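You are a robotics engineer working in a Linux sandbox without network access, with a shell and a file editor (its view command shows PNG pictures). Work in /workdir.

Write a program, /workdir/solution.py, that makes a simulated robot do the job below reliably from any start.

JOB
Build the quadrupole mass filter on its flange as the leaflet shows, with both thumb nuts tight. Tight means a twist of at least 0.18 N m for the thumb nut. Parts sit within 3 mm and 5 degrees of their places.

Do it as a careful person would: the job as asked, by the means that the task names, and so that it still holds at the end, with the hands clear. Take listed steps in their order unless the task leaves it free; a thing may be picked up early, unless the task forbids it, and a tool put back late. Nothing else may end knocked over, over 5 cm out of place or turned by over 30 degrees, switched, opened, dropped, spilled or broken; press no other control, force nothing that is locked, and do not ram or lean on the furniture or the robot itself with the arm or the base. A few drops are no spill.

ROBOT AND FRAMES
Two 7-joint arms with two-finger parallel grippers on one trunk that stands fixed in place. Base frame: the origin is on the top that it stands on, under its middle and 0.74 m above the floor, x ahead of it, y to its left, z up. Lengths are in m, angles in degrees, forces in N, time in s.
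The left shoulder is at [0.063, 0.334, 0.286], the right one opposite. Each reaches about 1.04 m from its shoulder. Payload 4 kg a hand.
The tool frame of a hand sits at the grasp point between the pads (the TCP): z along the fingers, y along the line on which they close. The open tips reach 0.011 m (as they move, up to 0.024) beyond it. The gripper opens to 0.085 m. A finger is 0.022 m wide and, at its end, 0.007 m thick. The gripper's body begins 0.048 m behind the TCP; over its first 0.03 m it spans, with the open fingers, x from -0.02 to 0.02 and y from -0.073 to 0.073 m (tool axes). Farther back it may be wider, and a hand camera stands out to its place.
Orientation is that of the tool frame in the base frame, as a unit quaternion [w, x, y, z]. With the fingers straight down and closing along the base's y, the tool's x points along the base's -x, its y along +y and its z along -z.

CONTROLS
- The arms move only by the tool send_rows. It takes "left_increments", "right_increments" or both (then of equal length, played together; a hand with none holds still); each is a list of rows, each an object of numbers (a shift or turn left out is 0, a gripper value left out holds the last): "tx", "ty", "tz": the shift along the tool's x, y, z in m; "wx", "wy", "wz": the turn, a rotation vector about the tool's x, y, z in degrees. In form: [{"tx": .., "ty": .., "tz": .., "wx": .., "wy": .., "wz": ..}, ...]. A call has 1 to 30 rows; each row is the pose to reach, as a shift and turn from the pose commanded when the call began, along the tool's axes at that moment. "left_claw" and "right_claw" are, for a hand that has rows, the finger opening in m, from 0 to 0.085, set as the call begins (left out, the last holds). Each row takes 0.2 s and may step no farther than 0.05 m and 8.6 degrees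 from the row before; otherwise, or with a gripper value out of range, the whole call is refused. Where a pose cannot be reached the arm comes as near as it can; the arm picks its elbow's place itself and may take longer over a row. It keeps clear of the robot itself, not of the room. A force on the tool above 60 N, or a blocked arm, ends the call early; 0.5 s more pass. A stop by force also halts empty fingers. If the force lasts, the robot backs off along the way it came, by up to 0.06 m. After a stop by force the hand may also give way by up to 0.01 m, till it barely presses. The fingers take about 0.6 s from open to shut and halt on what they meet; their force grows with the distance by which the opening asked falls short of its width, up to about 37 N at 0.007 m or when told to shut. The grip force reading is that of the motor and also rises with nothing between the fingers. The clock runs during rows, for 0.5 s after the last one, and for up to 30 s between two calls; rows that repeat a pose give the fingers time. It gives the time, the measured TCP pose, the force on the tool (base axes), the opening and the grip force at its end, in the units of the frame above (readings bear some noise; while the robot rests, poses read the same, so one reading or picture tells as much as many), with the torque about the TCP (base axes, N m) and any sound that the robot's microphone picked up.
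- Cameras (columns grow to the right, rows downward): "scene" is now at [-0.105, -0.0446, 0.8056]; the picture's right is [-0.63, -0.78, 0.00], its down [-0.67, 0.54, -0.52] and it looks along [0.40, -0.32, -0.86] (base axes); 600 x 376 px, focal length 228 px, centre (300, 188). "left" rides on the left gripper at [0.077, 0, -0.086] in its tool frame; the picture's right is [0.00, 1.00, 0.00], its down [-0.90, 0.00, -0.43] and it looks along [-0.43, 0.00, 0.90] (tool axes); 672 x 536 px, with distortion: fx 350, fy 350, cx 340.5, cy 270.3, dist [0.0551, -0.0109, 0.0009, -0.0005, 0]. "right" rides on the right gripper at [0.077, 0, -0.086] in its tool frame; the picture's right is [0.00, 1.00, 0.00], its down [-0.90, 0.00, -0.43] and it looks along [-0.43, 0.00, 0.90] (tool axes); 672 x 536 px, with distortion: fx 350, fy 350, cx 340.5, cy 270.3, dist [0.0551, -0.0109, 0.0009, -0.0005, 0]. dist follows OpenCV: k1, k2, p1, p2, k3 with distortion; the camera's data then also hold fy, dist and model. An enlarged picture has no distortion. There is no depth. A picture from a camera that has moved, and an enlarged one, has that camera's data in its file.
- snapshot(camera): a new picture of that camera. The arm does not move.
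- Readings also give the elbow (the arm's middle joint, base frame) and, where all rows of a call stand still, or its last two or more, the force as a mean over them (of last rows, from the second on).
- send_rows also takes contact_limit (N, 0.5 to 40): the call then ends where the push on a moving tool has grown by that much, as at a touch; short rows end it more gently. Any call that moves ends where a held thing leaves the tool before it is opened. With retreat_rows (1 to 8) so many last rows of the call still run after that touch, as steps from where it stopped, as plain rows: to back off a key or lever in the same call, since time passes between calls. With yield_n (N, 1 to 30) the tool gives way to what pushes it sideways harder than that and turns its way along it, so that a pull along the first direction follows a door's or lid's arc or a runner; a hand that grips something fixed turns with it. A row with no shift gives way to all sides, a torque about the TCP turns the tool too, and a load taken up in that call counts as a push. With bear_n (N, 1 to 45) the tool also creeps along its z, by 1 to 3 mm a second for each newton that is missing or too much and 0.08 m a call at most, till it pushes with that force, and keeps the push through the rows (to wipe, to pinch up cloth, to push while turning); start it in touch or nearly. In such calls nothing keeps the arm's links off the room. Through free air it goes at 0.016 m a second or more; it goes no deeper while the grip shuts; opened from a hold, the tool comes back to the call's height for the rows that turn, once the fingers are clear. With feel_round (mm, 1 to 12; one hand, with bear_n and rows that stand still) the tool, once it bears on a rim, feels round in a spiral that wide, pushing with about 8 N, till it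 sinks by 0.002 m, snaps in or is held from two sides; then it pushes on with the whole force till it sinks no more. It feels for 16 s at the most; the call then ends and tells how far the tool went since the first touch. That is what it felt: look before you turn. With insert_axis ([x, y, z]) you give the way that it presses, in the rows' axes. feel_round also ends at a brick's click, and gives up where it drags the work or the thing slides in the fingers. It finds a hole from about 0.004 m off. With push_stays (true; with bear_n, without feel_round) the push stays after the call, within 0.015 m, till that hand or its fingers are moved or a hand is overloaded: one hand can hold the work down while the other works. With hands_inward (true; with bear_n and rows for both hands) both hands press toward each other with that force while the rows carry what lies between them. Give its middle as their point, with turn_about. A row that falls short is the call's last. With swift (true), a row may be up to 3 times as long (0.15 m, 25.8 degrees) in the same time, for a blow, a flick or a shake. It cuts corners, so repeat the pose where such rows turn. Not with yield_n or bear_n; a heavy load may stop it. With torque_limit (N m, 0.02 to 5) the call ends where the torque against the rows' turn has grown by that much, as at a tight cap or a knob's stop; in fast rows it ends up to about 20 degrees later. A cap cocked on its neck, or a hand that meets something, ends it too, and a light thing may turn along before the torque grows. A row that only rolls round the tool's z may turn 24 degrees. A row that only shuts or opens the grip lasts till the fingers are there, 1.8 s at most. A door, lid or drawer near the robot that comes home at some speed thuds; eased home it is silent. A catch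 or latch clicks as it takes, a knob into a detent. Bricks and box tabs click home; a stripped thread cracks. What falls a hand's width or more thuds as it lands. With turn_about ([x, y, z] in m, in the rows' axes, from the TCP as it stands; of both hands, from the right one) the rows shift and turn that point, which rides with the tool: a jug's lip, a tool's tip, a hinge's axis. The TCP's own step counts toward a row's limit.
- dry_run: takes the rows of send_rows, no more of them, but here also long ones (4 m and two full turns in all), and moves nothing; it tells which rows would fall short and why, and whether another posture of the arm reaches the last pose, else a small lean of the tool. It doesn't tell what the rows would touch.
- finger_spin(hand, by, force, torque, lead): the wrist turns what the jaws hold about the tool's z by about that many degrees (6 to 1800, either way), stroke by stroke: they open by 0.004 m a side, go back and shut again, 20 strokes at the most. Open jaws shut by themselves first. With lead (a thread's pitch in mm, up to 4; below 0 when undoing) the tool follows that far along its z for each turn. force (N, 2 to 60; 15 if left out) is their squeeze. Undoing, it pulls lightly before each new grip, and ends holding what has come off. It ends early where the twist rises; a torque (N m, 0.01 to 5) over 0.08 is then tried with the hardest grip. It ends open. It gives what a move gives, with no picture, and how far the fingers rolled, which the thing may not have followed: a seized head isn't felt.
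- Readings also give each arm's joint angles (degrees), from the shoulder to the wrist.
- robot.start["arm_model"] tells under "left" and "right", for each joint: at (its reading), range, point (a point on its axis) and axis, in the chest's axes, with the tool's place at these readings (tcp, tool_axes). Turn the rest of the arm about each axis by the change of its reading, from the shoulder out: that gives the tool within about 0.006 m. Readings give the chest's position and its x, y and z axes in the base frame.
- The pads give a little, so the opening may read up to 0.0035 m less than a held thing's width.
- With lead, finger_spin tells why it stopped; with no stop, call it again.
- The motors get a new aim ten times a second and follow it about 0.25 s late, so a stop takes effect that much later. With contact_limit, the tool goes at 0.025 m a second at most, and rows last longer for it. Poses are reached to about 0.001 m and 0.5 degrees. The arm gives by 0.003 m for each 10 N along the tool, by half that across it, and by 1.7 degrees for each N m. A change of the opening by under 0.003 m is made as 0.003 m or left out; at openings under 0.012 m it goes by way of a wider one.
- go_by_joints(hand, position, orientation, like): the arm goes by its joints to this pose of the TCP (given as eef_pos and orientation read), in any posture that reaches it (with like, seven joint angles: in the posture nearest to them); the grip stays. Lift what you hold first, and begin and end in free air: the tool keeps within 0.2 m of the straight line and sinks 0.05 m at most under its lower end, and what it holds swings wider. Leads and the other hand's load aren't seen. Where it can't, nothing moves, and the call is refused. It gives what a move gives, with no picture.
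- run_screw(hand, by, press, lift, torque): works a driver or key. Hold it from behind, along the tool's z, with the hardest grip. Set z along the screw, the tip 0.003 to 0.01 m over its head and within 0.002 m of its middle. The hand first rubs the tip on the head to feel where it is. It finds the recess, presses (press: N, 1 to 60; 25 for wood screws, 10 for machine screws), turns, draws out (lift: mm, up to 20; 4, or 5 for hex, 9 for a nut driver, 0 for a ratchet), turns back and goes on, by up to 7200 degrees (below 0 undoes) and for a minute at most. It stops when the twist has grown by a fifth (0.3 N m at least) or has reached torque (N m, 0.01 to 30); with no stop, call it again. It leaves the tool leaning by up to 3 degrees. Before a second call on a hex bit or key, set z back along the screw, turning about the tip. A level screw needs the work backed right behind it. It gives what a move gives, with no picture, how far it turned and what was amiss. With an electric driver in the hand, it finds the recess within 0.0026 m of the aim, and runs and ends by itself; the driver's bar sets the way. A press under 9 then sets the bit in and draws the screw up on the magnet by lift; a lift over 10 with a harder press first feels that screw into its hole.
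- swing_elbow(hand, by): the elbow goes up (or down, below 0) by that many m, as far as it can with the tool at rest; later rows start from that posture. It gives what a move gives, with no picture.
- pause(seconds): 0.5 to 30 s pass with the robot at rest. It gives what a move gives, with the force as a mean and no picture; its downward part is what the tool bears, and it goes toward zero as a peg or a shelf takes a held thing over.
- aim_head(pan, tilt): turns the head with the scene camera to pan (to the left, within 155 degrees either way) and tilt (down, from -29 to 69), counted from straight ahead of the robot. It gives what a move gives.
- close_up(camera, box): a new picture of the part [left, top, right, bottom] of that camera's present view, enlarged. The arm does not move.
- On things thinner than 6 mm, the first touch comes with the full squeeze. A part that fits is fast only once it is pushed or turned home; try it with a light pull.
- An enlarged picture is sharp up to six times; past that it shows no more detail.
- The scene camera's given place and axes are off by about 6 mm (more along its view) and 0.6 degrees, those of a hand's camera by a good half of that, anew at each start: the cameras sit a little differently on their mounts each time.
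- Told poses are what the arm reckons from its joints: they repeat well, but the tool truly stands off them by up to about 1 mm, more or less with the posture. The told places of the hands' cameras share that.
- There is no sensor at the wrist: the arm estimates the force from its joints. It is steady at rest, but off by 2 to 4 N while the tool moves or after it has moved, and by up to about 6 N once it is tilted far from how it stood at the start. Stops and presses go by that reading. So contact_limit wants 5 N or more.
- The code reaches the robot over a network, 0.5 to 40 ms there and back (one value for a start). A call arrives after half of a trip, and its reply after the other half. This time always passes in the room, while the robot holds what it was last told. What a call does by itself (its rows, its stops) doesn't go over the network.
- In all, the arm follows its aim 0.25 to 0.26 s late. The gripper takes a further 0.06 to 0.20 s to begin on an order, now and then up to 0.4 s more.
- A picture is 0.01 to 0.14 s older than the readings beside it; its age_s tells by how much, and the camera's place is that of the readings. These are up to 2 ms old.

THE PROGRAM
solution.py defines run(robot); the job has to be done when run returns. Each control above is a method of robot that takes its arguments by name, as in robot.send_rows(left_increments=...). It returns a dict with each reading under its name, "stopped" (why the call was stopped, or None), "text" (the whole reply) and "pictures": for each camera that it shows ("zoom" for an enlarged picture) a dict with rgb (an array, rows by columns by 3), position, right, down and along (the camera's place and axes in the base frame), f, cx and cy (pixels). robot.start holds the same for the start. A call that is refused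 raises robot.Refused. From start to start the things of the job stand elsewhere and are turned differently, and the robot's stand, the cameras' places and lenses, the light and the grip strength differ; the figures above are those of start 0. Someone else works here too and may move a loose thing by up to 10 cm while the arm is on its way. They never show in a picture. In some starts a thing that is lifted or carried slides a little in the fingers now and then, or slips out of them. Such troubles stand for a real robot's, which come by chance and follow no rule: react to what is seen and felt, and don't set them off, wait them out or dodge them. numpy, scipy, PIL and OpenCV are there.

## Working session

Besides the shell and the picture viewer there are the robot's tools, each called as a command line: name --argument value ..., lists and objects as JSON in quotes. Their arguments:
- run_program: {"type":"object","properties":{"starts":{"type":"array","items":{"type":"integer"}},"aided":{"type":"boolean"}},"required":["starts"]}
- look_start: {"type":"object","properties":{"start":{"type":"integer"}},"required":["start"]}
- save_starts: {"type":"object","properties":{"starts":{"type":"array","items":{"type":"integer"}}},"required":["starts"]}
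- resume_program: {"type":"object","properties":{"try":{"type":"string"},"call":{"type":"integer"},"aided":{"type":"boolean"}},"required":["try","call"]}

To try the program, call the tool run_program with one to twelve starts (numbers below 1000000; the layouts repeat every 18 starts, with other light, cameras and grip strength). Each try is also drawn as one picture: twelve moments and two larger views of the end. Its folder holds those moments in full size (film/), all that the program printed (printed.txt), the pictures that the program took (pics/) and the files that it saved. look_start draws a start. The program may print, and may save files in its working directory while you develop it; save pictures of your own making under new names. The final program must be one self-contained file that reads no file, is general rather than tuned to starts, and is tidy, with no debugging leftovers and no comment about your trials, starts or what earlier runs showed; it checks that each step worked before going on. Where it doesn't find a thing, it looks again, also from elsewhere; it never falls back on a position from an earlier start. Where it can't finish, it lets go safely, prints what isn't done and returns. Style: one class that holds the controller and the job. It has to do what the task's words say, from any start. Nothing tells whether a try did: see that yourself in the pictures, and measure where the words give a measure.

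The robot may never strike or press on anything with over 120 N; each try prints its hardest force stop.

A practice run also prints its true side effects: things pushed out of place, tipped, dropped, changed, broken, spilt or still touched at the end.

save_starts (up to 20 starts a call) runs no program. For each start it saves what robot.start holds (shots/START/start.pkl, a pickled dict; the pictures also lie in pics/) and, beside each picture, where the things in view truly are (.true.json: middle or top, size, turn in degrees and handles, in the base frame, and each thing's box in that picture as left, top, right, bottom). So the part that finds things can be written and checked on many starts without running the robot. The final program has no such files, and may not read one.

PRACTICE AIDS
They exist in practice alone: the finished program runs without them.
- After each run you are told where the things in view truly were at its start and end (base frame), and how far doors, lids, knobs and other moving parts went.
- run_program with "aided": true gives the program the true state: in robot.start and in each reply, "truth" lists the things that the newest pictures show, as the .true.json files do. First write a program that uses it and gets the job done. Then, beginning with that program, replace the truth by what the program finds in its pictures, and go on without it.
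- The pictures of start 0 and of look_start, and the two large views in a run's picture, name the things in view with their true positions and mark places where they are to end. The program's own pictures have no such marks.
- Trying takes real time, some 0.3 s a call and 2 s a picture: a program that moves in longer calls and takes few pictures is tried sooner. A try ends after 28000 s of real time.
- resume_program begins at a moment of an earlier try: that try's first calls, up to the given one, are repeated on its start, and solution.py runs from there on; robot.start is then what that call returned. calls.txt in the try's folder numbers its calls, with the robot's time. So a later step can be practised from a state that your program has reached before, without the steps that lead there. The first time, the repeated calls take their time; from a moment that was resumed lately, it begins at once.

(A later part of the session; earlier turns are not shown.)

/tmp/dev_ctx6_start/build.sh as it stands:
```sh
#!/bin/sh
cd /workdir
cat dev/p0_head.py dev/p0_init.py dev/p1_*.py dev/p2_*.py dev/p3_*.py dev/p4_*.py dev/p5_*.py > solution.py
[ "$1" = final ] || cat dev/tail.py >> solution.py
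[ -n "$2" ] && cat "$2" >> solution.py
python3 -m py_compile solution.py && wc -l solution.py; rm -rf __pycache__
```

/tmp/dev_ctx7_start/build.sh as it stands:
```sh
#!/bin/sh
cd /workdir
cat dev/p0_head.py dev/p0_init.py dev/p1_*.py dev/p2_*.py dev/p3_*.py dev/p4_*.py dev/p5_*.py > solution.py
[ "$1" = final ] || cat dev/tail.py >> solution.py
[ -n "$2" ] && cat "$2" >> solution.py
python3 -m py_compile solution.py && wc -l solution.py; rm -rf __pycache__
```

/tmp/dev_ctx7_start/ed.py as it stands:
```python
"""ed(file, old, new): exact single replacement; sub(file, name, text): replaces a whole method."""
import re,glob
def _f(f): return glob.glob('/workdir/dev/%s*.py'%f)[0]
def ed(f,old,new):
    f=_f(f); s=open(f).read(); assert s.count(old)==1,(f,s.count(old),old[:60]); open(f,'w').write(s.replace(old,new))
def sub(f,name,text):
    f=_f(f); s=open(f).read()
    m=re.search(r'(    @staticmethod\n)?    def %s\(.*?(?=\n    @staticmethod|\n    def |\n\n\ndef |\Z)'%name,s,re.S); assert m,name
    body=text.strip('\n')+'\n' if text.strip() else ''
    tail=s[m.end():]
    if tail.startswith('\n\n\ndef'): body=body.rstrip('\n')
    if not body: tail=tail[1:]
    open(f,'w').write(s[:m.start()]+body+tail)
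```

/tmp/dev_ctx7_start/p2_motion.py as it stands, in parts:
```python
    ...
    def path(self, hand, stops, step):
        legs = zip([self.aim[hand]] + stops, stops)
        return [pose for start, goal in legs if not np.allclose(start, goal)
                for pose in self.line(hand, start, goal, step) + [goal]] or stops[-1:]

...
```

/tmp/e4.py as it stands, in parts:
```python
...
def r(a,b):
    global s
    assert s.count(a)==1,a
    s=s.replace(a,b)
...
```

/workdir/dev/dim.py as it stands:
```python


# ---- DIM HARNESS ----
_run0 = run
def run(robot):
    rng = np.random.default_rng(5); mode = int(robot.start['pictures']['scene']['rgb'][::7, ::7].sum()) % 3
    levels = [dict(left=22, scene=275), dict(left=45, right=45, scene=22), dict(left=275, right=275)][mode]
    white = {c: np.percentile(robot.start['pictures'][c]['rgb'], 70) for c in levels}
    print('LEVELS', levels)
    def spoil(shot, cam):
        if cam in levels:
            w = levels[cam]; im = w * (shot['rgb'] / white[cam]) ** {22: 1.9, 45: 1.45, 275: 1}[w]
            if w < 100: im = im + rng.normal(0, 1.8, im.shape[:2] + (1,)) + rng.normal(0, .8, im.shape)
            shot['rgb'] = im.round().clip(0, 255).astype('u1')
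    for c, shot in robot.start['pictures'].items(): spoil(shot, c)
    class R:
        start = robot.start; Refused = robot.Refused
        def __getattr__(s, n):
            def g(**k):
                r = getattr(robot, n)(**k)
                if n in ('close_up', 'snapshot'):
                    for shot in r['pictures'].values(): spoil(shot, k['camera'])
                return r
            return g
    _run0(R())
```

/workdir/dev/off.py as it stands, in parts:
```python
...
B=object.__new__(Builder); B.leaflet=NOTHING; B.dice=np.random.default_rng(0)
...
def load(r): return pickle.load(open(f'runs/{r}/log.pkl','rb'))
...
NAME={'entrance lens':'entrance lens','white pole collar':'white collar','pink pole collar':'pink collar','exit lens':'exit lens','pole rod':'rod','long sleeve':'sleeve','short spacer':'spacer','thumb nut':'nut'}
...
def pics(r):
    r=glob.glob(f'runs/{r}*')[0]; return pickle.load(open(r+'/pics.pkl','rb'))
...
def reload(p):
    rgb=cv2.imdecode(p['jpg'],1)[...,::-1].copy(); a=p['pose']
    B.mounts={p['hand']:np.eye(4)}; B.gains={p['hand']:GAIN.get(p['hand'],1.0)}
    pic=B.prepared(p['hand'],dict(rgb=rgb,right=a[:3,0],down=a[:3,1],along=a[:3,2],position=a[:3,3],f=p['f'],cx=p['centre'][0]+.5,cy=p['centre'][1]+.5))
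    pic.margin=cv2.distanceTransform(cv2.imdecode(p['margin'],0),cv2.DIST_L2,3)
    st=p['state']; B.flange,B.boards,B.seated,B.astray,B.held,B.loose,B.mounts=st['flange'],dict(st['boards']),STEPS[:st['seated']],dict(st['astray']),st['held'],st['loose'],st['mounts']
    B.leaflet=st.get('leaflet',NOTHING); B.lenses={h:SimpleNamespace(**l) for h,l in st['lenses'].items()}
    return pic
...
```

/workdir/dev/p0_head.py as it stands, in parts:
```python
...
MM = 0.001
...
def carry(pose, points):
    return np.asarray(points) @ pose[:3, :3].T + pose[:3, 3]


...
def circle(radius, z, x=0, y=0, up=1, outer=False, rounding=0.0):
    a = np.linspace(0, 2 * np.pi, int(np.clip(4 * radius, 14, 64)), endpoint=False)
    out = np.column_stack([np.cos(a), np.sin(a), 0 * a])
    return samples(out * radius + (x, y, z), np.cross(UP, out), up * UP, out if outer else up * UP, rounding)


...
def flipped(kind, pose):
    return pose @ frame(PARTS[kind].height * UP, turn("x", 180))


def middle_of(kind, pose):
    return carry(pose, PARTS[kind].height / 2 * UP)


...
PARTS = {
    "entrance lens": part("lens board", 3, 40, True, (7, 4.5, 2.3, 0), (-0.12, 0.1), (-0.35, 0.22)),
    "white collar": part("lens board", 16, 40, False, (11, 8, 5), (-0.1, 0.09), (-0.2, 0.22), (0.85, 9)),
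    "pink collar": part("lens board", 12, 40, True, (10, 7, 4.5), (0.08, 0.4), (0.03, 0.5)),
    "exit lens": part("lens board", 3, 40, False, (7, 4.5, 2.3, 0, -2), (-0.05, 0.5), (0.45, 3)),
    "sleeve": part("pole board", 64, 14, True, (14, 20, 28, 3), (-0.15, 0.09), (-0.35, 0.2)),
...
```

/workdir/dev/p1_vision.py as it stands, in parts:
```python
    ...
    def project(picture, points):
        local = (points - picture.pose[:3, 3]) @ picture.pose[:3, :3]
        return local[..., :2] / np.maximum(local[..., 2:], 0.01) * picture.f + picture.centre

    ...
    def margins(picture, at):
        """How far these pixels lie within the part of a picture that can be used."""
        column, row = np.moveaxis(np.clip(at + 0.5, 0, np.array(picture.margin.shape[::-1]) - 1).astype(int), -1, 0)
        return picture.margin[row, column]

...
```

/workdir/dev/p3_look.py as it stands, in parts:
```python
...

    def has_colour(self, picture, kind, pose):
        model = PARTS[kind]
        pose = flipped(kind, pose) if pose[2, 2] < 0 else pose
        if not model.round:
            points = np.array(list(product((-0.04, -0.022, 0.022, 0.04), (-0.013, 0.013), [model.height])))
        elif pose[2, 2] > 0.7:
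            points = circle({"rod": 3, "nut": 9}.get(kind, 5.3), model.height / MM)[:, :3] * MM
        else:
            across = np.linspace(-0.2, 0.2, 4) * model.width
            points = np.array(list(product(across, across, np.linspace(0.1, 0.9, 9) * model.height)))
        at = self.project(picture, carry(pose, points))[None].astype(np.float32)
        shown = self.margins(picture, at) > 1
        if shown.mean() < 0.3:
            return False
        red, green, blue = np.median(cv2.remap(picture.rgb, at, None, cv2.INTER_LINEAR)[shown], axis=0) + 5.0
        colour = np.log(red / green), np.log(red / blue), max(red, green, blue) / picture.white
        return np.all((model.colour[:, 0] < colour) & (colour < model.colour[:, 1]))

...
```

run_program --starts '[1003,1005,1000,1004,1001,1002]' --aided true

```text
start 1003: the program ran to its end; ended at 1035 s after 553 calls; force stops 0; side effects: none; picture: runs/044_start1003/film.png
truly, at the start (base frame, m): entrance lens middle [0.049, -0.235, 0.018], turned 0.0 degrees; white pole collar middle [0.177, -0.256, 0.022], turned 54.0 degrees; pink pole collar middle [0.169, -0.159, 0.022], turned 0.0 degrees; exit lens middle [0.049, -0.159, 0.02], turned 0.0 degrees; pole rod middle [0.581, -0.128, 0.058], turned 3.0 degrees; pole rod middle [0.625, -0.126, 0.058], turned 3.0 degrees; pole rod middle [0.669, -0.123, 0.058], turned 3.0 degrees; pole rod middle [0.713, -0.12, 0.058], turned 3.0 degrees; long sleeve middle [0.584, -0.184, 0.04], turned 3.0 degrees; short spacer middle [0.659, -0.184, 0.016], turned 70.0 degrees; long sleeve middle [0.716, -0.176, 0.04], turned 3.0 degrees; short spacer middle [0.656, -0.227, 0.016], turned 45.0 degrees; thumb nut middle [0.613, -0.234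, 0.016], turned 3.0 degrees; thumb nut middle [0.694, -0.23, 0.016], turned 3.0 degrees; quadrupole leaflet middle [0.643, 0.099, 0.133], turned -3.0 degrees; pole board middle [0.65, -0.18, 0.019], turned 3.0 degrees
truly, at the end (base frame, m): entrance lens middle [0.379, -0.19, 0.025], turned -1.0 degrees; white pole collar middle [0.379, -0.19, 0.035], turned 180.0 degrees; pink pole collar middle [0.38, -0.19, 0.113], turned -1.0 degrees; exit lens middle [0.38, -0.19, 0.137], turned 179.0 degrees; pole rod middle [0.388, -0.182, 0.081], turned -35.0 degrees; pole rod middle [0.387, -0.199, 0.081], turned 10.0 degrees; pole rod middle [0.372, -0.182, 0.081], turned -1.0 degrees; pole rod middle [0.372, -0.198, 0.081], turned -11.0 degrees; long sleeve middle [0.345, -0.189, 0.075], turned -11.0 degrees; short spacer middle [0.414, -0.191, 0.126], turned 53.0 degrees; long sleeve middle [0.414, -0.191, 0.075], turned -26.0 degrees; short spacer middle [0.346, -0.189, 0.126], turned 58.0 degrees; thumb nut middle [0.414, -0.191, 0.144], turned -37.0 degrees; thumb nut middle [0.346, -0.19, 0.144], turned -29.0 degrees; blue lab t-shirt middle [0.267, 0.042, 0.044], its own corners (two of the hem, then the upper outer ends) [[0.276, -0.052, 0.004], [0.248, 0.052, 0.002], [0.396, -0.038, 0.012], [0.208, -0.027, 0.001]], the middle of its top edge [0.3, 0.153, 0.004], 12% lying open
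LEVELS {'left': 275, 'right': 275}
The mass filter is built, and both thumb nuts are tight.

start 1005: the program ran to its end; ended at 1057 s after 566 calls; force stops 0; side effects: none; picture: runs/044_start1005/film.png
truly, at the start (base frame, m): entrance lens middle [0.049, -0.217, 0.018], turned -8.0 degrees; white pole collar middle [0.168, -0.233, 0.024], turned -8.0 degrees; pink pole collar middle [0.166, -0.174, 0.022], turned 172.0 degrees; exit lens middle [0.059, -0.141, 0.02], turned -8.0 degrees; pole rod middle [0.582, -0.136, 0.058], turned 3.0 degrees; pole rod middle [0.626, -0.134, 0.058], turned 3.0 degrees; pole rod middle [0.67, -0.131, 0.058], turned 3.0 degrees; pole rod middle [0.714, -0.129, 0.058], turned 3.0 degrees; long sleeve middle [0.585, -0.192, 0.04], turned 3.0 degrees; short spacer middle [0.647, -0.257, 0.016], turned 120.0 degrees; long sleeve middle [0.716, -0.185, 0.04], turned 3.0 degrees; short spacer middle [0.633, -0.205, 0.016], turned 96.0 degrees; thumb nut middle [0.578, -0.23, 0.016], turned -126.0 degrees; thumb nut middle [0.694, -0.238, 0.016], turned 3.0 degrees; blue lab t-shirt middle [0.267, 0.042, 0.044], its own corners (two of the hem, then the upper outer ends) [[0.276, -0.052, 0.004], [0.248, 0.052, 0.002], [0.396, -0.039, 0.012], [0.208, -0.027, 0.001]], the middle of its top edge [0.3, 0.152, 0.004], 12% lying open; quadrupole flange middle [0.38, -0.19, 0.077], turned 0.0 degrees
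truly, at the end (base frame, m): entrance lens middle [0.379, -0.191, 0.025], turned -1.0 degrees; white pole collar middle [0.38, -0.19, 0.035], turned -1.0 degrees; pink pole collar middle [0.38, -0.191, 0.113], turned 180.0 degrees; exit lens middle [0.38, -0.191, 0.137], turned -1.0 degrees; pole rod middle [0.388, -0.183, 0.081], turned -13.0 degrees; pole rod middle [0.372, -0.182, 0.081], turned 18.0 degrees; pole rod middle [0.388, -0.198, 0.081], turned -63.0 degrees; pole rod middle [0.372, -0.198, 0.081], turned -15.0 degrees; long sleeve middle [0.345, -0.19, 0.075], turned -8.0 degrees; short spacer middle [0.346, -0.19, 0.126], turned 119.0 degrees; long sleeve middle [0.413, -0.191, 0.075], turned -25.0 degrees; short spacer middle [0.414, -0.191, 0.126], turned 39.0 degrees; thumb nut middle [0.346, -0.19, 0.144], turned 178.0 degrees; thumb nut middle [0.414, -0.191, 0.144], turned -44.0 degrees; blue lab t-shirt middle [0.267, 0.042, 0.044], its own corners (two of the hem, then the upper outer ends) [[0.276, -0.052, 0.004], [0.248, 0.052, 0.002], [0.396, -0.039, 0.012], [0.208, -0.027, 0.001]], the middle of its top edge [0.3, 0.152, 0.004], 12% lying open
LEVELS {'left': 45, 'right': 45, 'scene': 22}
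Setback: the rod slipped out of the fingers.
Setback: the spacer is not where it was seen.
The mass filter is built, and both thumb nuts are tight.

start 1000: the program ran to its end; ended at 1045 s after 538 calls; force stops 0; side effects: none; picture: runs/044_start1000/film.png
truly, at the start (base frame, m): entrance lens middle [0.046, -0.227, 0.018], turned -4.0 degrees; white pole collar middle [0.165, -0.235, 0.024], turned -4.0 degrees; pink pole collar middle [0.188, -0.131, 0.02], turned -132.0 degrees; exit lens middle [0.051, -0.152, 0.02], turned -4.0 degrees; pole rod middle [0.583, -0.13, 0.058], turned -5.0 degrees; pole rod middle [0.627, -0.134, 0.058], turned -5.0 degrees; pole rod middle [0.671, -0.137, 0.058], turned -5.0 degrees; pole rod middle [0.715, -0.141, 0.058], turned -5.0 degrees; long sleeve middle [0.578, -0.186, 0.04], turned -5.0 degrees; short spacer middle [0.677, -0.189, 0.016], turned -18.0 degrees; long sleeve middle [0.71, -0.197, 0.04], turned -5.0 degrees; short spacer middle [0.642, -0.257, 0.016], turned 10.0 degrees; thumb nut middle [0.574, -0.232, 0.016], turned 75.0 degrees; thumb nut middle [0.713, -0.238, 0.016], turned -103.0 degrees; blue lab t-shirt middle [0.267, 0.042, 0.044], its own corners (two of the hem, then the upper outer ends) [[0.276, -0.052, 0.004], [0.248, 0.052, 0.002], [0.396, -0.039, 0.012], [0.208, -0.027, 0.001]], the middle of its top edge [0.3, 0.152, 0.004], 12% lying open; quadrupole flange middle [0.38, -0.19, 0.077], turned 0.0 degrees
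truly, at the end (base frame, m): entrance lens middle [0.38, -0.19, 0.025], turned 0.0 degrees; white pole collar middle [0.381, -0.19, 0.035], turned 0.0 degrees; pink pole collar middle [0.381, -0.19, 0.113], turned 180.0 degrees; exit lens middle [0.381, -0.191, 0.137], turned 0.0 degrees; pole rod middle [0.389, -0.198, 0.081], turned 11.0 degrees; pole rod middle [0.373, -0.182, 0.081], turned -5.0 degrees; pole rod middle [0.389, -0.182, 0.081], turned -14.0 degrees; pole rod middle [0.372, -0.198, 0.081], turned -11.0 degrees; long sleeve middle [0.346, -0.19, 0.075], turned -18.0 degrees; short spacer middle [0.414, -0.191, 0.126], turned -21.0 degrees; long sleeve middle [0.415, -0.19, 0.075], turned -4.0 degrees; short spacer middle [0.346, -0.19, 0.126], turned 22.0 degrees; thumb nut middle [0.414, -0.19, 0.144], turned 15.0 degrees; thumb nut middle [0.346, -0.19, 0.144], turned -134.0 degrees; blue lab t-shirt middle [0.268, 0.042, 0.043], its own corners (two of the hem, then the upper outer ends) [[0.276, -0.052, 0.004], [0.248, 0.052, 0.002], [0.396, -0.038, 0.012], [0.208, -0.027, 0.001]], the middle of its top edge [0.3, 0.152, 0.004], 12% lying open
LEVELS {'left': 45, 'right': 45, 'scene': 22}
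Setback: the rod slipped out of the fingers.
The mass filter is built, and both thumb nuts are tight.

start 1004: the program ran to its end; ended at 1181 s after 648 calls; force stops 0; side effects: none; picture: runs/044_start1004/film.png
truly, at the start (base frame, m): entrance lens middle [0.054, -0.21, 0.018], turned -7.0 degrees; white pole collar middle [0.189, -0.239, 0.024], turned 42.0 degrees; pink pole collar middle [0.161, -0.123, 0.021], turned -86.0 degrees; exit lens middle [0.063, -0.135, 0.02], turned -7.0 degrees; pole rod middle [0.58, -0.127, 0.058], turned -2.0 degrees; pole rod middle [0.624, -0.128, 0.058], turned -2.0 degrees; pole rod middle [0.668, -0.129, 0.058], turned -2.0 degrees; pole rod middle [0.712, -0.131, 0.058], turned -2.0 degrees; long sleeve middle [0.578, -0.183, 0.04], turned -2.0 degrees; short spacer middle [0.622, -0.165, 0.016], turned 44.0 degrees; long sleeve middle [0.71, -0.187, 0.04], turned -2.0 degrees; short spacer middle [0.591, -0.155, 0.016], turned -78.0 degrees; thumb nut middle [0.622, -0.223, 0.016], turned -61.0 degrees; thumb nut middle [0.695, -0.256, 0.016], turned 42.0 degrees; quadrupole leaflet middle [0.638, 0.095, 0.133], turned -5.0 degrees; pole board middle [0.644, -0.185, 0.019], turned -2.0 degrees
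truly, at the end (base frame, m): entrance lens middle [0.379, -0.19, 0.025], turned 0.0 degrees; white pole collar middle [0.379, -0.19, 0.035], turned 180.0 degrees; pink pole collar middle [0.38, -0.19, 0.113], turned -180.0 degrees; exit lens middle [0.38, -0.19, 0.137], turned 0.0 degrees; pole rod middle [0.388, -0.198, 0.081], turned 21.0 degrees; pole rod middle [0.372, -0.182, 0.081], turned -3.0 degrees; pole rod middle [0.388, -0.182, 0.081], turned -34.0 degrees; pole rod middle [0.371, -0.198, 0.081], turned -33.0 degrees; long sleeve middle [0.346, -0.19, 0.075], turned 1.0 degrees; short spacer middle [0.346, -0.19, 0.126], turned -29.0 degrees; long sleeve middle [0.413, -0.189, 0.075], turned -15.0 degrees; short spacer middle [0.414, -0.19, 0.126], turned -156.0 degrees; thumb nut middle [0.414, -0.19, 0.144], turned -89.0 degrees; thumb nut middle [0.346, -0.19, 0.144], turned 18.0 degrees; blue lab t-shirt middle [0.267, 0.042, 0.044], its own corners (two of the hem, then the upper outer ends) [[0.276, -0.052, 0.004], [0.248, 0.052, 0.002], [0.396, -0.038, 0.012], [0.208, -0.027, 0.001]], the middle of its top edge [0.3, 0.153, 0.004], 12% lying open
LEVELS {'left': 22, 'scene': 275}
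The mass filter is built, and both thumb nuts are tight.

start 1001: the program ran to its end; ended at 1532 s after 1163 calls; force stops 0; side effects: none; picture: runs/044_start1001/film.png
truly, at the start (base frame, m): entrance lens middle [0.149, -0.206, 0.018], turned -10.0 degrees; white pole collar middle [0.236, -0.25, 0.022], turned -52.0 degrees; pink pole collar middle [0.281, -0.151, 0.022], turned -10.0 degrees; exit lens middle [0.162, -0.131, 0.02], turned -10.0 degrees; pole rod middle [0.694, -0.122, 0.058], turned -10.0 degrees; pole rod middle [0.737, -0.13, 0.058], turned -10.0 degrees; pole rod middle [0.78, -0.137, 0.058], turned -10.0 degrees; long sleeve middle [0.684, -0.177, 0.04], turned -10.0 degrees; short spacer middle [0.727, -0.185, 0.016], turned -10.0 degrees; long sleeve middle [0.814, -0.2, 0.04], turned -10.0 degrees; short spacer middle [0.77, -0.193, 0.016], turned -10.0 degrees; thumb nut middle [0.757, -0.256, 0.016], turned -122.0 degrees; blue lab t-shirt middle [0.367, 0.042, 0.044], its own corners (two of the hem, then the upper outer ends) [[0.376, -0.052, 0.004], [0.348, 0.052, 0.002], [0.496, -0.038, 0.012], [0.308, -0.027, 0.001]], the middle of its top edge [0.4, 0.153, 0.004], 12% lying open; quadrupole flange middle [0.48, -0.19, 0.077], turned 0.0 degrees; lens board middle [0.215, -0.179, 0.008], turned -10.0 degrees
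truly, at the end (base frame, m): entrance lens middle [0.48, -0.19, 0.026], turned -1.0 degrees; white pole collar middle [0.236, -0.25, 0.022], turned -52.0 degrees; pink pole collar middle [0.48, -0.19, 0.033], turned 0.0 degrees; exit lens middle [0.162, -0.131, 0.02], turned -10.0 degrees; pole rod middle [0.694, -0.122, 0.058], turned -10.0 degrees; pole rod middle [0.737, -0.13, 0.058], turned -10.0 degrees; pole rod middle [0.78, -0.137, 0.058], turned -10.0 degrees; pole rod middle [0.824, -0.145, 0.058], turned -10.0 degrees; long sleeve middle [0.446, -0.19, 0.071], turned -19.0 degrees; short spacer middle [0.727, -0.185, 0.016], turned -10.0 degrees; long sleeve middle [0.514, -0.19, 0.071], turned -15.0 degrees; short spacer middle [0.77, -0.193, 0.016], turned -10.0 degrees; thumb nut middle [0.688, -0.242, 0.016], turned -55.0 degrees; thumb nut middle [0.757, -0.256, 0.016], turned -122.0 degrees; blue lab t-shirt middle [0.367, 0.042, 0.044], its own corners (two of the hem, then the upper outer ends) [[0.376, -0.052, 0.004], [0.348, 0.052, 0.002], [0.496, -0.038, 0.012], [0.308, -0.027, 0.001]], the middle of its top edge [0.4, 0.153, 0.004], 12% lying open
LEVELS {'left': 275, 'right': 275}
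Setback: no pink collar is to be seen.
Setback: no pink collar is to be seen.
Setback: no pink collar is to be seen.
Setback: no pink collar is to be seen.
Setback: no pink collar is to be seen.
Setback: no pink collar is to be seen.
Setback: no pink collar is to be seen.
Setback: no pink collar is to be seen.
Setback: no pink collar is to be seen.
Setback: no pink collar is to be seen.
Setback: no pink collar is to be seen.
Setback: no pink collar is to be seen.
Setback: there is no way to take the pink collar.
Setback: there is no way to take the pink collar.
Setback: there is no way to take the pink collar.
Setback: there is no way to take the pink collar.
Not finished: the pink collar is not in its seat. Still to do: pink collar, rod, rod, rod, rod, spacer, spacer, exit lens, nut, nut, tightening the nuts.

start 1002: the program ran to its end; ended at 1049 s after 559 calls; force stops 0; side effects: none; picture: runs/044_start1002/film.png
truly, at the start (base frame, m): entrance lens middle [0.044, -0.216, 0.018], turned -2.0 degrees; white pole collar middle [0.151, -0.25, 0.021], turned -86.0 degrees; pink pole collar middle [0.177, -0.124, 0.022], turned -172.0 degrees; exit lens middle [0.046, -0.14, 0.02], turned -2.0 degrees; pole rod middle [0.587, -0.124, 0.058], turned -6.0 degrees; pole rod middle [0.631, -0.129, 0.058], turned -6.0 degrees; pole rod middle [0.675, -0.134, 0.058], turned -6.0 degrees; pole rod middle [0.718, -0.139, 0.058], turned -6.0 degrees; long sleeve middle [0.581, -0.18, 0.04], turned -6.0 degrees; short spacer middle [0.641, -0.158, 0.016], turned 9.0 degrees; long sleeve middle [0.712, -0.195, 0.04], turned -6.0 degrees; short spacer middle [0.683, -0.192, 0.016], turned -44.0 degrees; thumb nut middle [0.6, -0.235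, 0.016], turned -6.0 degrees; thumb nut middle [0.682, -0.244, 0.016], turned -6.0 degrees; quadrupole leaflet middle [0.688, 0.069, 0.133], turned 13.0 degrees; pole board middle [0.647, -0.187, 0.019], turned -6.0 degrees
truly, at the end (base frame, m): entrance lens middle [0.38, -0.19, 0.025], turned 0.0 degrees; white pole collar middle [0.38, -0.19, 0.035], turned 0.0 degrees; pink pole collar middle [0.38, -0.19, 0.113], turned 179.0 degrees; exit lens middle [0.38, -0.19, 0.137], turned 0.0 degrees; pole rod middle [0.388, -0.182, 0.081], turned -19.0 degrees; pole rod middle [0.388, -0.197, 0.081], turned 11.0 degrees; pole rod middle [0.372, -0.182, 0.081], turned 10.0 degrees; pole rod middle [0.372, -0.198, 0.081], turned -19.0 degrees; long sleeve middle [0.346, -0.189, 0.075], turned -7.0 degrees; short spacer middle [0.414, -0.19, 0.126], turned -61.0 degrees; long sleeve middle [0.414, -0.19, 0.075], turned -36.0 degrees; short spacer middle [0.346, -0.19, 0.126], turned -16.0 degrees; thumb nut middle [0.414, -0.19, 0.144], turned -71.0 degrees; thumb nut middle [0.346, -0.19, 0.144], turned -55.0 degrees; blue lab t-shirt middle [0.267, 0.042, 0.044], its own corners (two of the hem, then the upper outer ends) [[0.276, -0.052, 0.004], [0.248, 0.052, 0.002], [0.396, -0.038, 0.012], [0.208, -0.027, 0.001]], the middle of its top edge [0.3, 0.153, 0.004], 12% lying open
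LEVELS {'left': 275, 'right': 275}
Setback: the white collar is not where it was seen.
The mass filter is built, and both thumb nuts are tight.
```

```bash
cd /workdir; grep -v 'in_reach\|measure_fl' runs/044_start1001/dev.txt | head -40 | cut -c1-260; cat dev/v.py; cat dev/off.py
```

```text
  12.0 #8 find_leaflet [(array([825.5,  52.2, 138.1]), np.float64(-12.794952757036247))] (3.0s)
  43.9 #29 calibrate right True mount [-0.9 -0.   1.3] [ 0.2 -0.3 -0. ] flange [ 479.5 -190.1    0.6] y0.1 t0.1 (2.4s)
  64.2 #46 calibrate left True mount [ 2.7 -0.1 -0.6] [-0.1 -0.1  0.2] flange [ 480.7 -190.5    0.4] y0.3 t0.2 (2.2s)
  64.2 #46 prepare {'lens board': [[217, -182, 0], [716, -225, -1]], 'pole board': [[750, -189, -1], [198, -176, 0]]} (17.2s)
  67.7 #49 survey pic10 at [ 750.2 -189.6   -1.3] boards ['p']:  TRUE [ 149 -206   18] t0 (2.4s)
  73.0 #52 survey pic11 at [ 217.6 -182.2    0.7] boards ['p', 'l']: entr [ 149 -207   17] t2 s0.85 TRUE [ 149 -206   18] t0 (3.1s)
  79.7 #55 approach left entrance lens [ 149.5 -206.9   15.4] y170.5 t0.4 lean 0 hold [ 0.  0. -4.] open 52 pic12 sup 0.88 ERR [ 0.6 -0.9 -1.1] tt0 (1.0s)
  84.0 #58 take w 40.0 (0.0s)
  91.0 #65 check_grip pic14 sup 0.69 0.68 in flange [ -0.8   0.  163.4] y179.9 t0.2 ERR [ 1.1 -0.2  0.2] tt0 (0.2s)
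  94.6 #68 check_grip pic15 sup 0.72 0.66 in flange [ -0.4  -0.1 146.8] y179.8 t0.4 ERR [ 0.4 -0.4 -0.4] tt0 (0.2s)
  94.6 #68 enter spin 180 release 67.0 (0.4s)
  98.3 #71 check_grip pic16 sup 0.65 0.65 in flange [  0.3  -0.1 128.8] y179.9 t0.3 ERR [ 1.1 -0.4 -0.4] tt0 (0.2s)
 102.4 #72 let_go at 66.8 F [0.9, 0.3, 0.0]
 109.7 #78 inspect entrance lens [-0.1  0.1 23.9] y-0.5 t0.4 pic18 sup 0.71 ERR [ 0.6 -0.  -0.5] tt0 (0.4s)
 109.7 #78 install DONE entrance lens (5.5s)
 112.5 #81 survey pic19 at [ 215.5 -179.7   -0.1] boards ['p', 'l']: whit [ 281 -151   18] t2 s0.71 TRUE [ 236 -250   22] t26 (2.3s)
 121.8 #86 approach right white collar [ 280.  -151.7   12.4] y170.5 t0.1 lean 0 hold [0. 0. 5.] open 52 pic20 sup 0.92 ERR [44.  98.3 -1.6] tt26 (0.8s)
 125.7 #89 take w 40.0 (0.0s)
 131.6 #96 check_grip pic22 sup 0.83 0.83 in flange [ -1.2  -0.3 164.3] y-179.8 t0.4 ERR [242.6  59.8 150.7] tt26 (0.3s)
 135.3 #99 check_grip pic23 sup 0.85 0.86 in flange [  0.1  -0.1 147.3] y179.9 t0.1 ERR [243.9  60.1 133.8] tt26 (0.2s)
 135.3 #99 enter spin 180 release 56.0 (0.4s)
 139.1 #102 check_grip pic24 sup 0.77 0.75 in flange [  0.    0.3 128.4] y179.9 t0.1 ERR [243.8  60.4 114.9] tt26 (0.2s)
 143.9 #103 let_go at 55.8 F [0.2, -0.4, -0.5]
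 149.6 #109 inspect white collar [ 0.1 -1.1 24.2] y-0.1 t0.9 pic26 sup 0.84 ERR [243.8  59.1  10.4] tt26 (0.4s)
 149.6 #109 install DONE white collar (4.4s)
 152.7 #112 survey pic27 at [ 750.1 -189.3   -0.2] boards ['p', 'l']: slee [ 683 -177   40] t0 s0.72; slee [ 813 -200   40] t1 s0.69 TRUE [ 684 -177   40] t0 [ 814 -200   40] t0 (2.4s)
 157.0 #115 approach right sleeve [ 683.4 -177.3    8.4] y0.0 t0.1 lean 0 hold [ 0.  0. 50.] open 26 pic28 sup 0.79 ERR [-0.6 -0.3  0.4] tt0 (0.3s)
 161.1 #118 take w 13.6 (0.0s)
 167.8 #125 check_grip pic30 sup 0.92 0.92 in flange [-34.    0.2 163.7] y-165.2 t0.3 ERR [-1.   0.2  0.1] tt0 (0.2s)
 171.5 #128 check_grip pic31 sup 0.87 0.89 0.89 in flange [-33.9   0.  147.9] y-165.0 t0.3 ERR [0.1 0.1 0.3] tt0 (0.3s)
 171.5 #128 enter spin -165 release 44.0 (0.6s)
 175.3 #131 check_grip pic32 sup 0.91 0.91 in flange [-33.8   0.1 129.1] y-165.2 t0.4 ERR [-0.2 -0.   0.4] tt0 (0.2s)
 181.2 #133 let_go at 44.2 F [-0.7, -0.4, 1.7]
 186.6 #139 inspect sleeve [-33.5  -0.9  41.7] y0.0 t0.0 pic34 sup 0.27 0.21 0.25 0.19 0.32 0.35 ERR [-0.1 -0.9  3.1] tt0 (2.2s)
 186.6 #139 install DONE sleeve (6.1s)
 191.5 #142 survey pic35 at [ 748.6 -188.7    0.4] boards ['p', 'l']: slee [ 813 -200   40] t0 s0.66 TRUE [ 446 -190   71] t0 [ 814 -200   40] t0 (2.3s)
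 195.9 #145 approach right sleeve [ 813.5 -200.1    8.4] y-0.0 t0.2 lean 12 hold [ 0.  0. 50.] open 26 pic36 sup 0.91 ERR [-0.5 -0.   0.4] tt0 (0.3s)
 200.0 #148 take w 14.0 (0.0s)
 207.1 #157 check_grip pic38 sup 0.78 0.39 in flange [ 34.6  -0.7 163.2] y-165.3 t0.5 ERR [-0.5 -0.6  0.5] tt0 (0.3s)
 210.6 #160 check_grip pic39 sup 0.83 0.85 0.85 in flange [ 34.   -0.2 147.3] y-165.4 t0.3 ERR [-0.7 -0.   0.6] tt0 (0.3s)
exec(open('/workdir/dev/off.py').read())
ims=[]
for a in sys.argv[3:]:
    r,ns=a.split(':'); P=pics(r)
    for n in ns.split(','):
        im=shown(P[int(n)],r.split('start')[1]+':'+n,sys.argv[1][0]!='-'); ims.append(im)
        print(r,n,' '.join('%.2f'%f[1] for f in P[int(n)]['fits'][-8:]))
sheet(ims,abs(int(sys.argv[1])),int(sys.argv[2]))
import pickle,time,sys,os
os.chdir('/workdir')
import glob
src=''.join(open(f).read() for f in sorted(glob.glob('dev/p[0-9]_*.py')))
exec(compile(src,'src','exec'))
B=object.__new__(Builder); B.leaflet=NOTHING; B.dice=np.random.default_rng(0)
np.set_printoptions(precision=2,suppress=True,linewidth=200)
def load(r): return pickle.load(open(f'runs/{r}/log.pkl','rb'))
def draw(pic,items,scale=1):
    im=np.ascontiguousarray(cv2.resize(pic.rgb.clip(0,255).astype('u1'),None,fx=scale,fy=scale,interpolation=cv2.INTER_CUBIC)[...,::-1])
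    for e,T in items:
        P,_=B.visible_edges(e,T,pic.pose[:3,3])
        for u in (B.project(pic,P)+0.5)*scale-0.5: cv2.circle(im,tuple((u*16).astype(int).tolist()),16,(0,0,255),-1,cv2.LINE_AA,4)
    return im
def sheet(ims,cols,w,name='view/a.png'):
    h=int(w*max(i.shape[0]/i.shape[1] for i in ims)); out=np.zeros((h*((len(ims)+cols-1)//cols),w*cols,3),np.uint8)
    for k,i in enumerate(ims):
        j=cv2.resize(i,(w,int(i.shape[0]*w/i.shape[1])),interpolation=cv2.INTER_AREA); out[k//cols*h:k//cols*h+j.shape[0],k%cols*w:k%cols*w+w]=j
    cv2.imwrite(name,out)
def desc(T): return '%s yaw %.1f tilt %.1f'%(T[:3,3]*1e3,azimuth(T[:3,0]),angle(T[:3,2],UP))
FL=np.vstack([EDGES['flange'],EDGES['studs']])
def calib(log,hand,x,verbose=True):
    sight=[]; ims=[]
    for e in log:
        if e[0]!='F' or e[1]!=hand: continue
        pic=B.prepared(e[3]); c=B.search([pic],EDGES['flange'],np.eye(4),.016,np.array([x,-.19]),.1,.001,range(-22,23,3),1)
        f=B.fit(pic,FL,c[0],(1.5,1.5,4),(.7,.7,1.5)); f=B.fit(pic,FL,f.pose,(1.5,1.5,4),(.7,.7,1.5)); sight.append((pic.pose,inv(pic.pose)@f.pose)); ims.append(draw(pic,[(FL,f.pose)]))
        if verbose: print('%.2f'%f.support,end=' ')
    m,F,err=B.solve_mount(sight,frame((x,-.19,0)))
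    if verbose: print(hand,m[:3,3]*1e3,Rotation.from_matrix(m[:3,:3]).as_rotvec(degrees=True),desc(F),'err %.1f'%err)
    return m,F,ims
def profile(items,fn,vals,reach=0.00015):
    """support of an edge group fn(v) for each value v over (pic,pose) items"""
    out=[]
    for v in vals:
        e=fn(*v) if isinstance(v,tuple) else fn(v); sc=[]
        for pic,T in items:
            s=B.edge_offsets(pic,np.vstack([e,e]),T,reach)
            if s is not None: sc.append(np.mean(s.merit*np.exp(-.5*(s.offset/max(0.0001,.5*s.pixel))**2)))
        out.append(np.mean(sc) if sc else 0)
    return np.array(out)
def peaks(name,items,fn,*ranges,n=3):
    vals=list(product(*ranges)); sc=profile(items,fn,vals).reshape([len(r) for r in ranges])
    from scipy.ndimage import maximum_filter
    idx=np.argwhere(sc==maximum_filter(sc,3)); idx=sorted(map(tuple,idx),key=lambda i:-sc[i])[:n]
    print(name,[([round(float(r[j]),2) for r,j in zip(ranges,i)],round(float(sc[i]),2)) for i in idx])
A=np.arange
NAME={'entrance lens':'entrance lens','white pole collar':'white collar','pink pole collar':'pink collar','exit lens':'exit lens','pole rod':'rod','long sleeve':'sleeve','short spacer':'spacer','thumb nut':'nut'}
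HT={'entrance lens':3,'white collar':16,'pink collar':12,'exit lens':3,'rod':100,'sleeve':64,'spacer':15,'nut':15}
def truths(s):
    import json; d={}
    for f in glob.glob(f'shots/{s%18}/pics/*.true.json'):
        for t in json.load(open(f))['things']:
            if t['name'] in NAME: d[NAME[t['name']],tuple(t['centre'])]=t
    return d
def pics(r):
    r=glob.glob(f'runs/{r}*')[0]; return pickle.load(open(r+'/pics.pkl','rb'))
GAIN={}
def reload(p):
    rgb=cv2.imdecode(p['jpg'],1)[...,::-1].copy(); a=p['pose']
    B.mounts={p['hand']:np.eye(4)}; B.gains={p['hand']:GAIN.get(p['hand'],1.0)}
    pic=B.prepared(p['hand'],dict(rgb=rgb,right=a[:3,0],down=a[:3,1],along=a[:3,2],position=a[:3,3],f=p['f'],cx=p['centre'][0]+.5,cy=p['centre'][1]+.5))
    pic.margin=cv2.distanceTransform(cv2.imdecode(p['margin'],0),cv2.DIST_L2,3)
    st=p['state']; B.flange,B.boards,B.seated,B.astray,B.held,B.loose,B.mounts=st['flange'],dict(st['boards']),STEPS[:st['seated']],dict(st['astray']),st['held'],st['loose'],st['mounts']
    B.leaflet=st.get('leaflet',NOTHING); B.lenses={h:SimpleNamespace(**l) for h,l in st['lenses'].items()}
    return pic
def shown(p,n,dots=True):
    im=cv2.imdecode(p['jpg'],1); f=p['fits']
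    if dots:
        for k,(uv,s,_) in enumerate(f):
            if len(f)>4 and s<0.42: continue
            for u in uv.astype(float): cv2.circle(im,tuple((u*16).astype(int).tolist()),14,(0,0,255) if s>.5 else (0,200,0),-1,cv2.LINE_AA,4)
    cv2.putText(im,str(n),(5,25),0,.9,(255,0,255),2); return im
```

```bash
cd /workdir; python3 dev/v.py -3 560 044_start1001:11,19,20,22,26,28; python3 - <<'E'
import pickle,glob,numpy as np,cv2
rows=[]
for f in sorted(glob.glob('/workdir/shots/*/start.pkl')):
    s=pickle.load(open(f,'rb'))
    rows.append([f.split('/')[-2]]+[ (float(np.percentile(s['pictures'][c]['rgb'],70)), float((s['pictures'][c]['rgb']>=254).mean())) for c in ('left','right','scene')])
print(len(rows))
a=sorted([(max(r[1][0],r[2][0]),r) for r in rows],key=lambda t:-t[0])[:10]
for t in a: print(t[1])
E
```

```text
044_start1001 11 0.50 0.39 0.28 0.30 0.86 0.36 0.36 0.25
044_start1001 19 0.31 0.39 0.34 0.26 0.85 0.36 0.37 0.31
044_start1001 20 0.92
044_start1001 22 0.83 0.83
044_start1001 26 0.84
044_start1001 28 0.79
138
['0', (255.0, 0.4990505063965885), (219.0, 0.004268094053541815), (197.0, 0.0)]
['1077', (255.0, 0.7254640117863066), (177.0, 0.0), (227.0, 0.10869089834515366)]
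['1099', (247.0, 0.19484423122482825), (190.0, 4.7197050461975834e-05), (205.0, 0.0002881205673758865)]
['1026', (169.0, 0.0), (232.0, 0.06144963426913054), (211.0, 0.0579934988179669)]
['1011', (229.0, 0.11708755330490406), (174.0, 0.0), (207.0, 0.00014479905437352246)]
['1106', (223.0, 0.02065935204927742), (194.0, 2.406124141198768e-05), (191.0, 8.274231678486997e-05)]
['1060', (221.0, 0.03245121120587539), (196.0, 0.00031187070599384033), (160.0, 0.0)]
['1089', (170.0, 0.0), (221.0, 0.010228803897180764), (214.0, 0.0009810874704491725)]
['1035', (204.0, 0.0005682154702677091), (219.0, 0.0064854299928926796), (197.0, 7.092198581560284e-05)]
['1080', (181.0, 0.0), (219.0, 0.0004728959369817579), (196.0, 4.580378250591017e-05)]
```

View /workdir/view/a.png

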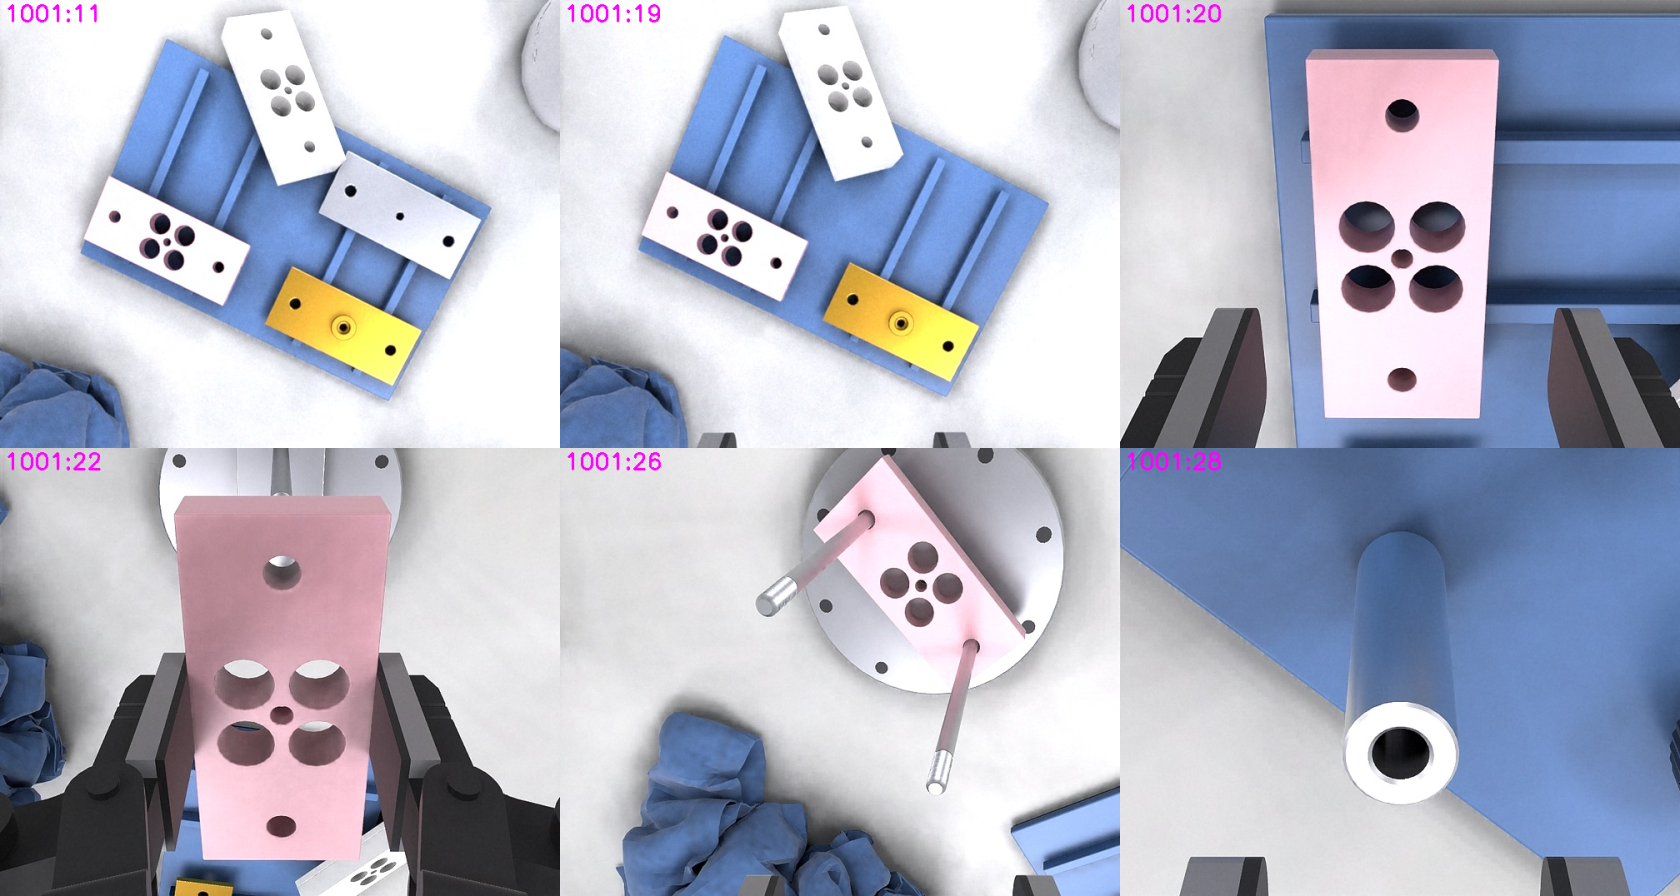

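```bash
cd /workdir; cp -r dev /tmp/dev_ctx8_start; python3 - <<'E'
import sys; sys.path.insert(0,'/workdir/dev')
from ed import *
sub('p3','has_colour','''    def colours(self, picture, points):
        """The colours of those points that a picture shows."""
        at = self.project(picture, points)[None].astype(np.float32)
        return cv2.remap(picture.rgb, at, None, cv2.INTER_LINEAR)[self.margins(picture, at) > 1] + 5.0

    def has_colour(self, picture, kind, pose):
        """Whether a part's colour shows at a pose. If a plate is washed out, the walls of its holes tell its hue."""
        model = PARTS[kind]
        pose = flipped(kind, pose) if pose[2, 2] < 0 else pose
        if not model.round:
            points = np.array(list(product((-0.04, -0.022, 0.022, 0.04), (-0.013, 0.013), [model.height])))
        elif pose[2, 2] > 0.7:
            points = circle({"rod": 3, "nut": 9}.get(kind, 5.3), model.height / MM)[:, :3] * MM
        else:
            across = np.linspace(-0.2, 0.2, 4) * model.width
            points = np.array(list(product(across, across, np.linspace(0.1, 0.9, 9) * model.height)))
        colours = self.colours(picture, carry(pose, points))
        if len(colours) < 0.3 * len(points):
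            return False
        face = np.median(colours, axis=0)
        if not model.round and face.min() > 220 and face[0] > 250:
            across = np.linspace(-15 * MM, 15 * MM, 24)
            middle = self.colours(picture, carry(pose, list(product(across, across, [model.height]))))
            colours = np.vstack([colours, middle])
            reddest = colours[np.argsort(colours[:, 0] - colours[:, 1])[-len(colours) // 12:]].mean(0)
            face = reddest + face.max() - reddest.max()
        colour = *np.log(face[0] / face[1:]), face.max() / picture.white
        return np.all((model.colour[:, 0] < colour) & (colour < model.colour[:, 1]))
''')
E
sed -n '/def colours/,/def drop/p' dev/p3_look.py; ls runs | grep -E 'start(0|1077|1099|1011|1026)$'
cat > /tmp/hue.py <<'E'
exec(open('/workdir/dev/off.py').read())
import re
# hue of the plates in survey pictures, at the fitted poses of either collar
for r in sys.argv[1:]:
    P=pics(r)
    for n,p in enumerate(P):
        if not p.get('truth') or len(p['fits'])<6 or p['state']['held']: continue
        pic=reload(p)
        for t in p['truth']:
            k=NAME.get(t['name'])
            if k not in ('white collar','pink collar','entrance lens','exit lens') or abs(t['centre'][1]+.19)<.01 and abs(t['centre'][0]-B.flange[0,3])<.01: continue
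            c=np.array(t['centre']); best=None
            for uv,s,T in p['fits']:
                if s>.55 and norm((middle_of(k,T)-c)[:2])<.008 and (best is None or s>best[0]): best=(s,T)
            if best is None: continue
            T=best[1]; T=flipped(k,T) if T[2,2]<0 else T
            pts=np.array(list(product((-0.04,-0.022,0.022,0.04),(-0.013,0.013),[PARTS[k].height])))
            col=B.colours(pic,carry(T,pts))
            if len(col)<3: continue
            face=np.median(col,0)
            if face[0]<=250 or face.min()<220: continue
            a=np.linspace(-.015,.015,24); col=np.vstack([col,B.colours(pic,carry(T,list(product(a,a,[PARTS[k].height]))))])
            red=col[np.argsort(col[:,0]-col[:,1])[-len(col)//12:]].mean(0); f=red+face.max()-red.max()
            print(r,n,p['hand'],k,face.round(),'->',np.log(f[0]/f[1:]),[o[:4] for o in ('white collar','pink collar','entrance lens','exit lens') if B.has_colour(pic,o,T)])
E
python3 /tmp/hue.py 044_start1001 044_start1002 044_start1003 043_start1077 043_start1099 | head -70
```

```text
    def colours(self, picture, points):
        """The colours of those points that a picture shows."""
        at = self.project(picture, points)[None].astype(np.float32)
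        return cv2.remap(picture.rgb, at, None, cv2.INTER_LINEAR)[self.margins(picture, at) > 1] + 5.0

    def has_colour(self, picture, kind, pose):
        """Whether a part's colour shows at a pose. If a plate is washed out, the walls of its holes tell its hue."""
        model = PARTS[kind]
        pose = flipped(kind, pose) if pose[2, 2] < 0 else pose
        if not model.round:
            points = np.array(list(product((-0.04, -0.022, 0.022, 0.04), (-0.013, 0.013), [model.height])))
        elif pose[2, 2] > 0.7:
            points = circle({"rod": 3, "nut": 9}.get(kind, 5.3), model.height / MM)[:, :3] * MM
        else:
            across = np.linspace(-0.2, 0.2, 4) * model.width
            points = np.array(list(product(across, across, np.linspace(0.1, 0.9, 9) * model.height)))
        colours = self.colours(picture, carry(pose, points))
        if len(colours) < 0.3 * len(points):
            return False
        face = np.median(colours, axis=0)
        if not model.round and face.min() > 220 and face[0] > 250:
            across = np.linspace(-15 * MM, 15 * MM, 24)
            middle = self.colours(picture, carry(pose, list(product(across, across, [model.height]))))
            colours = np.vstack([colours, middle])
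            reddest = colours[np.argsort(colours[:, 0] - colours[:, 1])[-len(colours) // 12:]].mean(0)
            face = reddest + face.max() - reddest.max()
        colour = *np.log(face[0] / face[1:]), face.max() / picture.white
        return np.all((model.colour[:, 0] < colour) & (colour < model.colour[:, 1]))

    def drop(self, kind, pose):
003_start0
004_start0
020_start0
022_start0
023_start0
025_start0
043_start1077
043_start1099
044_start1001 11 left white collar [260. 260. 260.] -> [ 0.01 -0.  ] ['whit', 'entr']
044_start1001 11 left pink collar [260. 260. 260.] -> [0.14 0.06] ['pink']
044_start1001 19 left white collar [260. 260. 260.] -> [ 0.01 -0.  ] ['whit', 'entr']
044_start1001 19 left pink collar [260. 258. 260.] -> [0.15 0.07] ['pink']
044_start1002 11 left white collar [260. 260. 260.] -> [0. 0.] ['whit', 'entr']
044_start1002 19 left white collar [260. 260. 260.] -> [0. 0.] ['whit', 'entr']
044_start1002 21 left white collar [260. 260. 260.] -> [0. 0.] ['whit', 'entr']
044_start1002 46 right pink collar [259. 228. 229.] -> [0.17 0.14] ['pink']
044_start1003 11 left white collar [260. 260. 260.] -> [0.04 0.07] ['whit', 'entr']
044_start1003 20 left white collar [260. 260. 260.] -> [0.04 0.08] ['whit', 'entr']
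043_start1077 11 left white collar [260. 260. 260.] -> [0.   0.01] ['whit', 'entr']
043_start1077 11 left pink collar [260. 236. 236.] -> [0.13 0.12] ['pink']
043_start1077 19 left white collar [260. 260. 260.] -> [0.   0.02] ['whit', 'entr']
043_start1077 19 left pink collar [258. 253. 253.] -> [0.1  0.07] ['pink', 'entr']
043_start1099 11 left white collar [259. 259. 259.] -> [0.02 0.05] ['whit', 'entr']
043_start1099 20 left white collar [260. 260. 260.] -> [0.02 0.05] ['whit', 'entr']
```

```bash
cd /workdir; sed -i 's|\[-len(colours) // 12:\]|[-len(colours) // 20:]|' dev/p3_look.py; sed -i 's|len(col)//12|len(col)//20|' /tmp/hue.py; python3 /tmp/hue.py 044_start1001 044_start1003 043_start1077 043_start1099 | cut -c1-120; dev/build.sh dev dev/dim.py
```

```text
044_start1001 11 left white collar [260. 260. 260.] -> [ 0.01 -0.01] ['whit', 'entr']
044_start1001 11 left pink collar [260. 260. 260.] -> [0.15 0.07] ['pink']
044_start1001 19 left white collar [260. 260. 260.] -> [ 0.01 -0.  ] ['whit', 'entr']
044_start1001 19 left pink collar [260. 258. 260.] -> [0.16 0.07] ['pink']
044_start1003 11 left white collar [260. 260. 260.] -> [0.04 0.08] ['whit', 'entr']
044_start1003 20 left white collar [260. 260. 260.] -> [0.04 0.08] ['whit', 'entr']
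043_start1077 11 left white collar [260. 260. 260.] -> [0.   0.01] ['whit', 'entr']
043_start1077 11 left pink collar [260. 236. 236.] -> [0.13 0.12] ['pink']
043_start1077 19 left white collar [260. 260. 260.] -> [0.   0.02] ['whit', 'entr']
043_start1077 19 left pink collar [258. 253. 253.] -> [0.1  0.08] ['pink']
043_start1099 11 left white collar [259. 259. 259.] -> [0.02 0.05] ['whit', 'entr']
043_start1099 20 left white collar [260. 260. 260.] -> [0.02 0.06] ['whit', 'entr']
1735 solution.py
```

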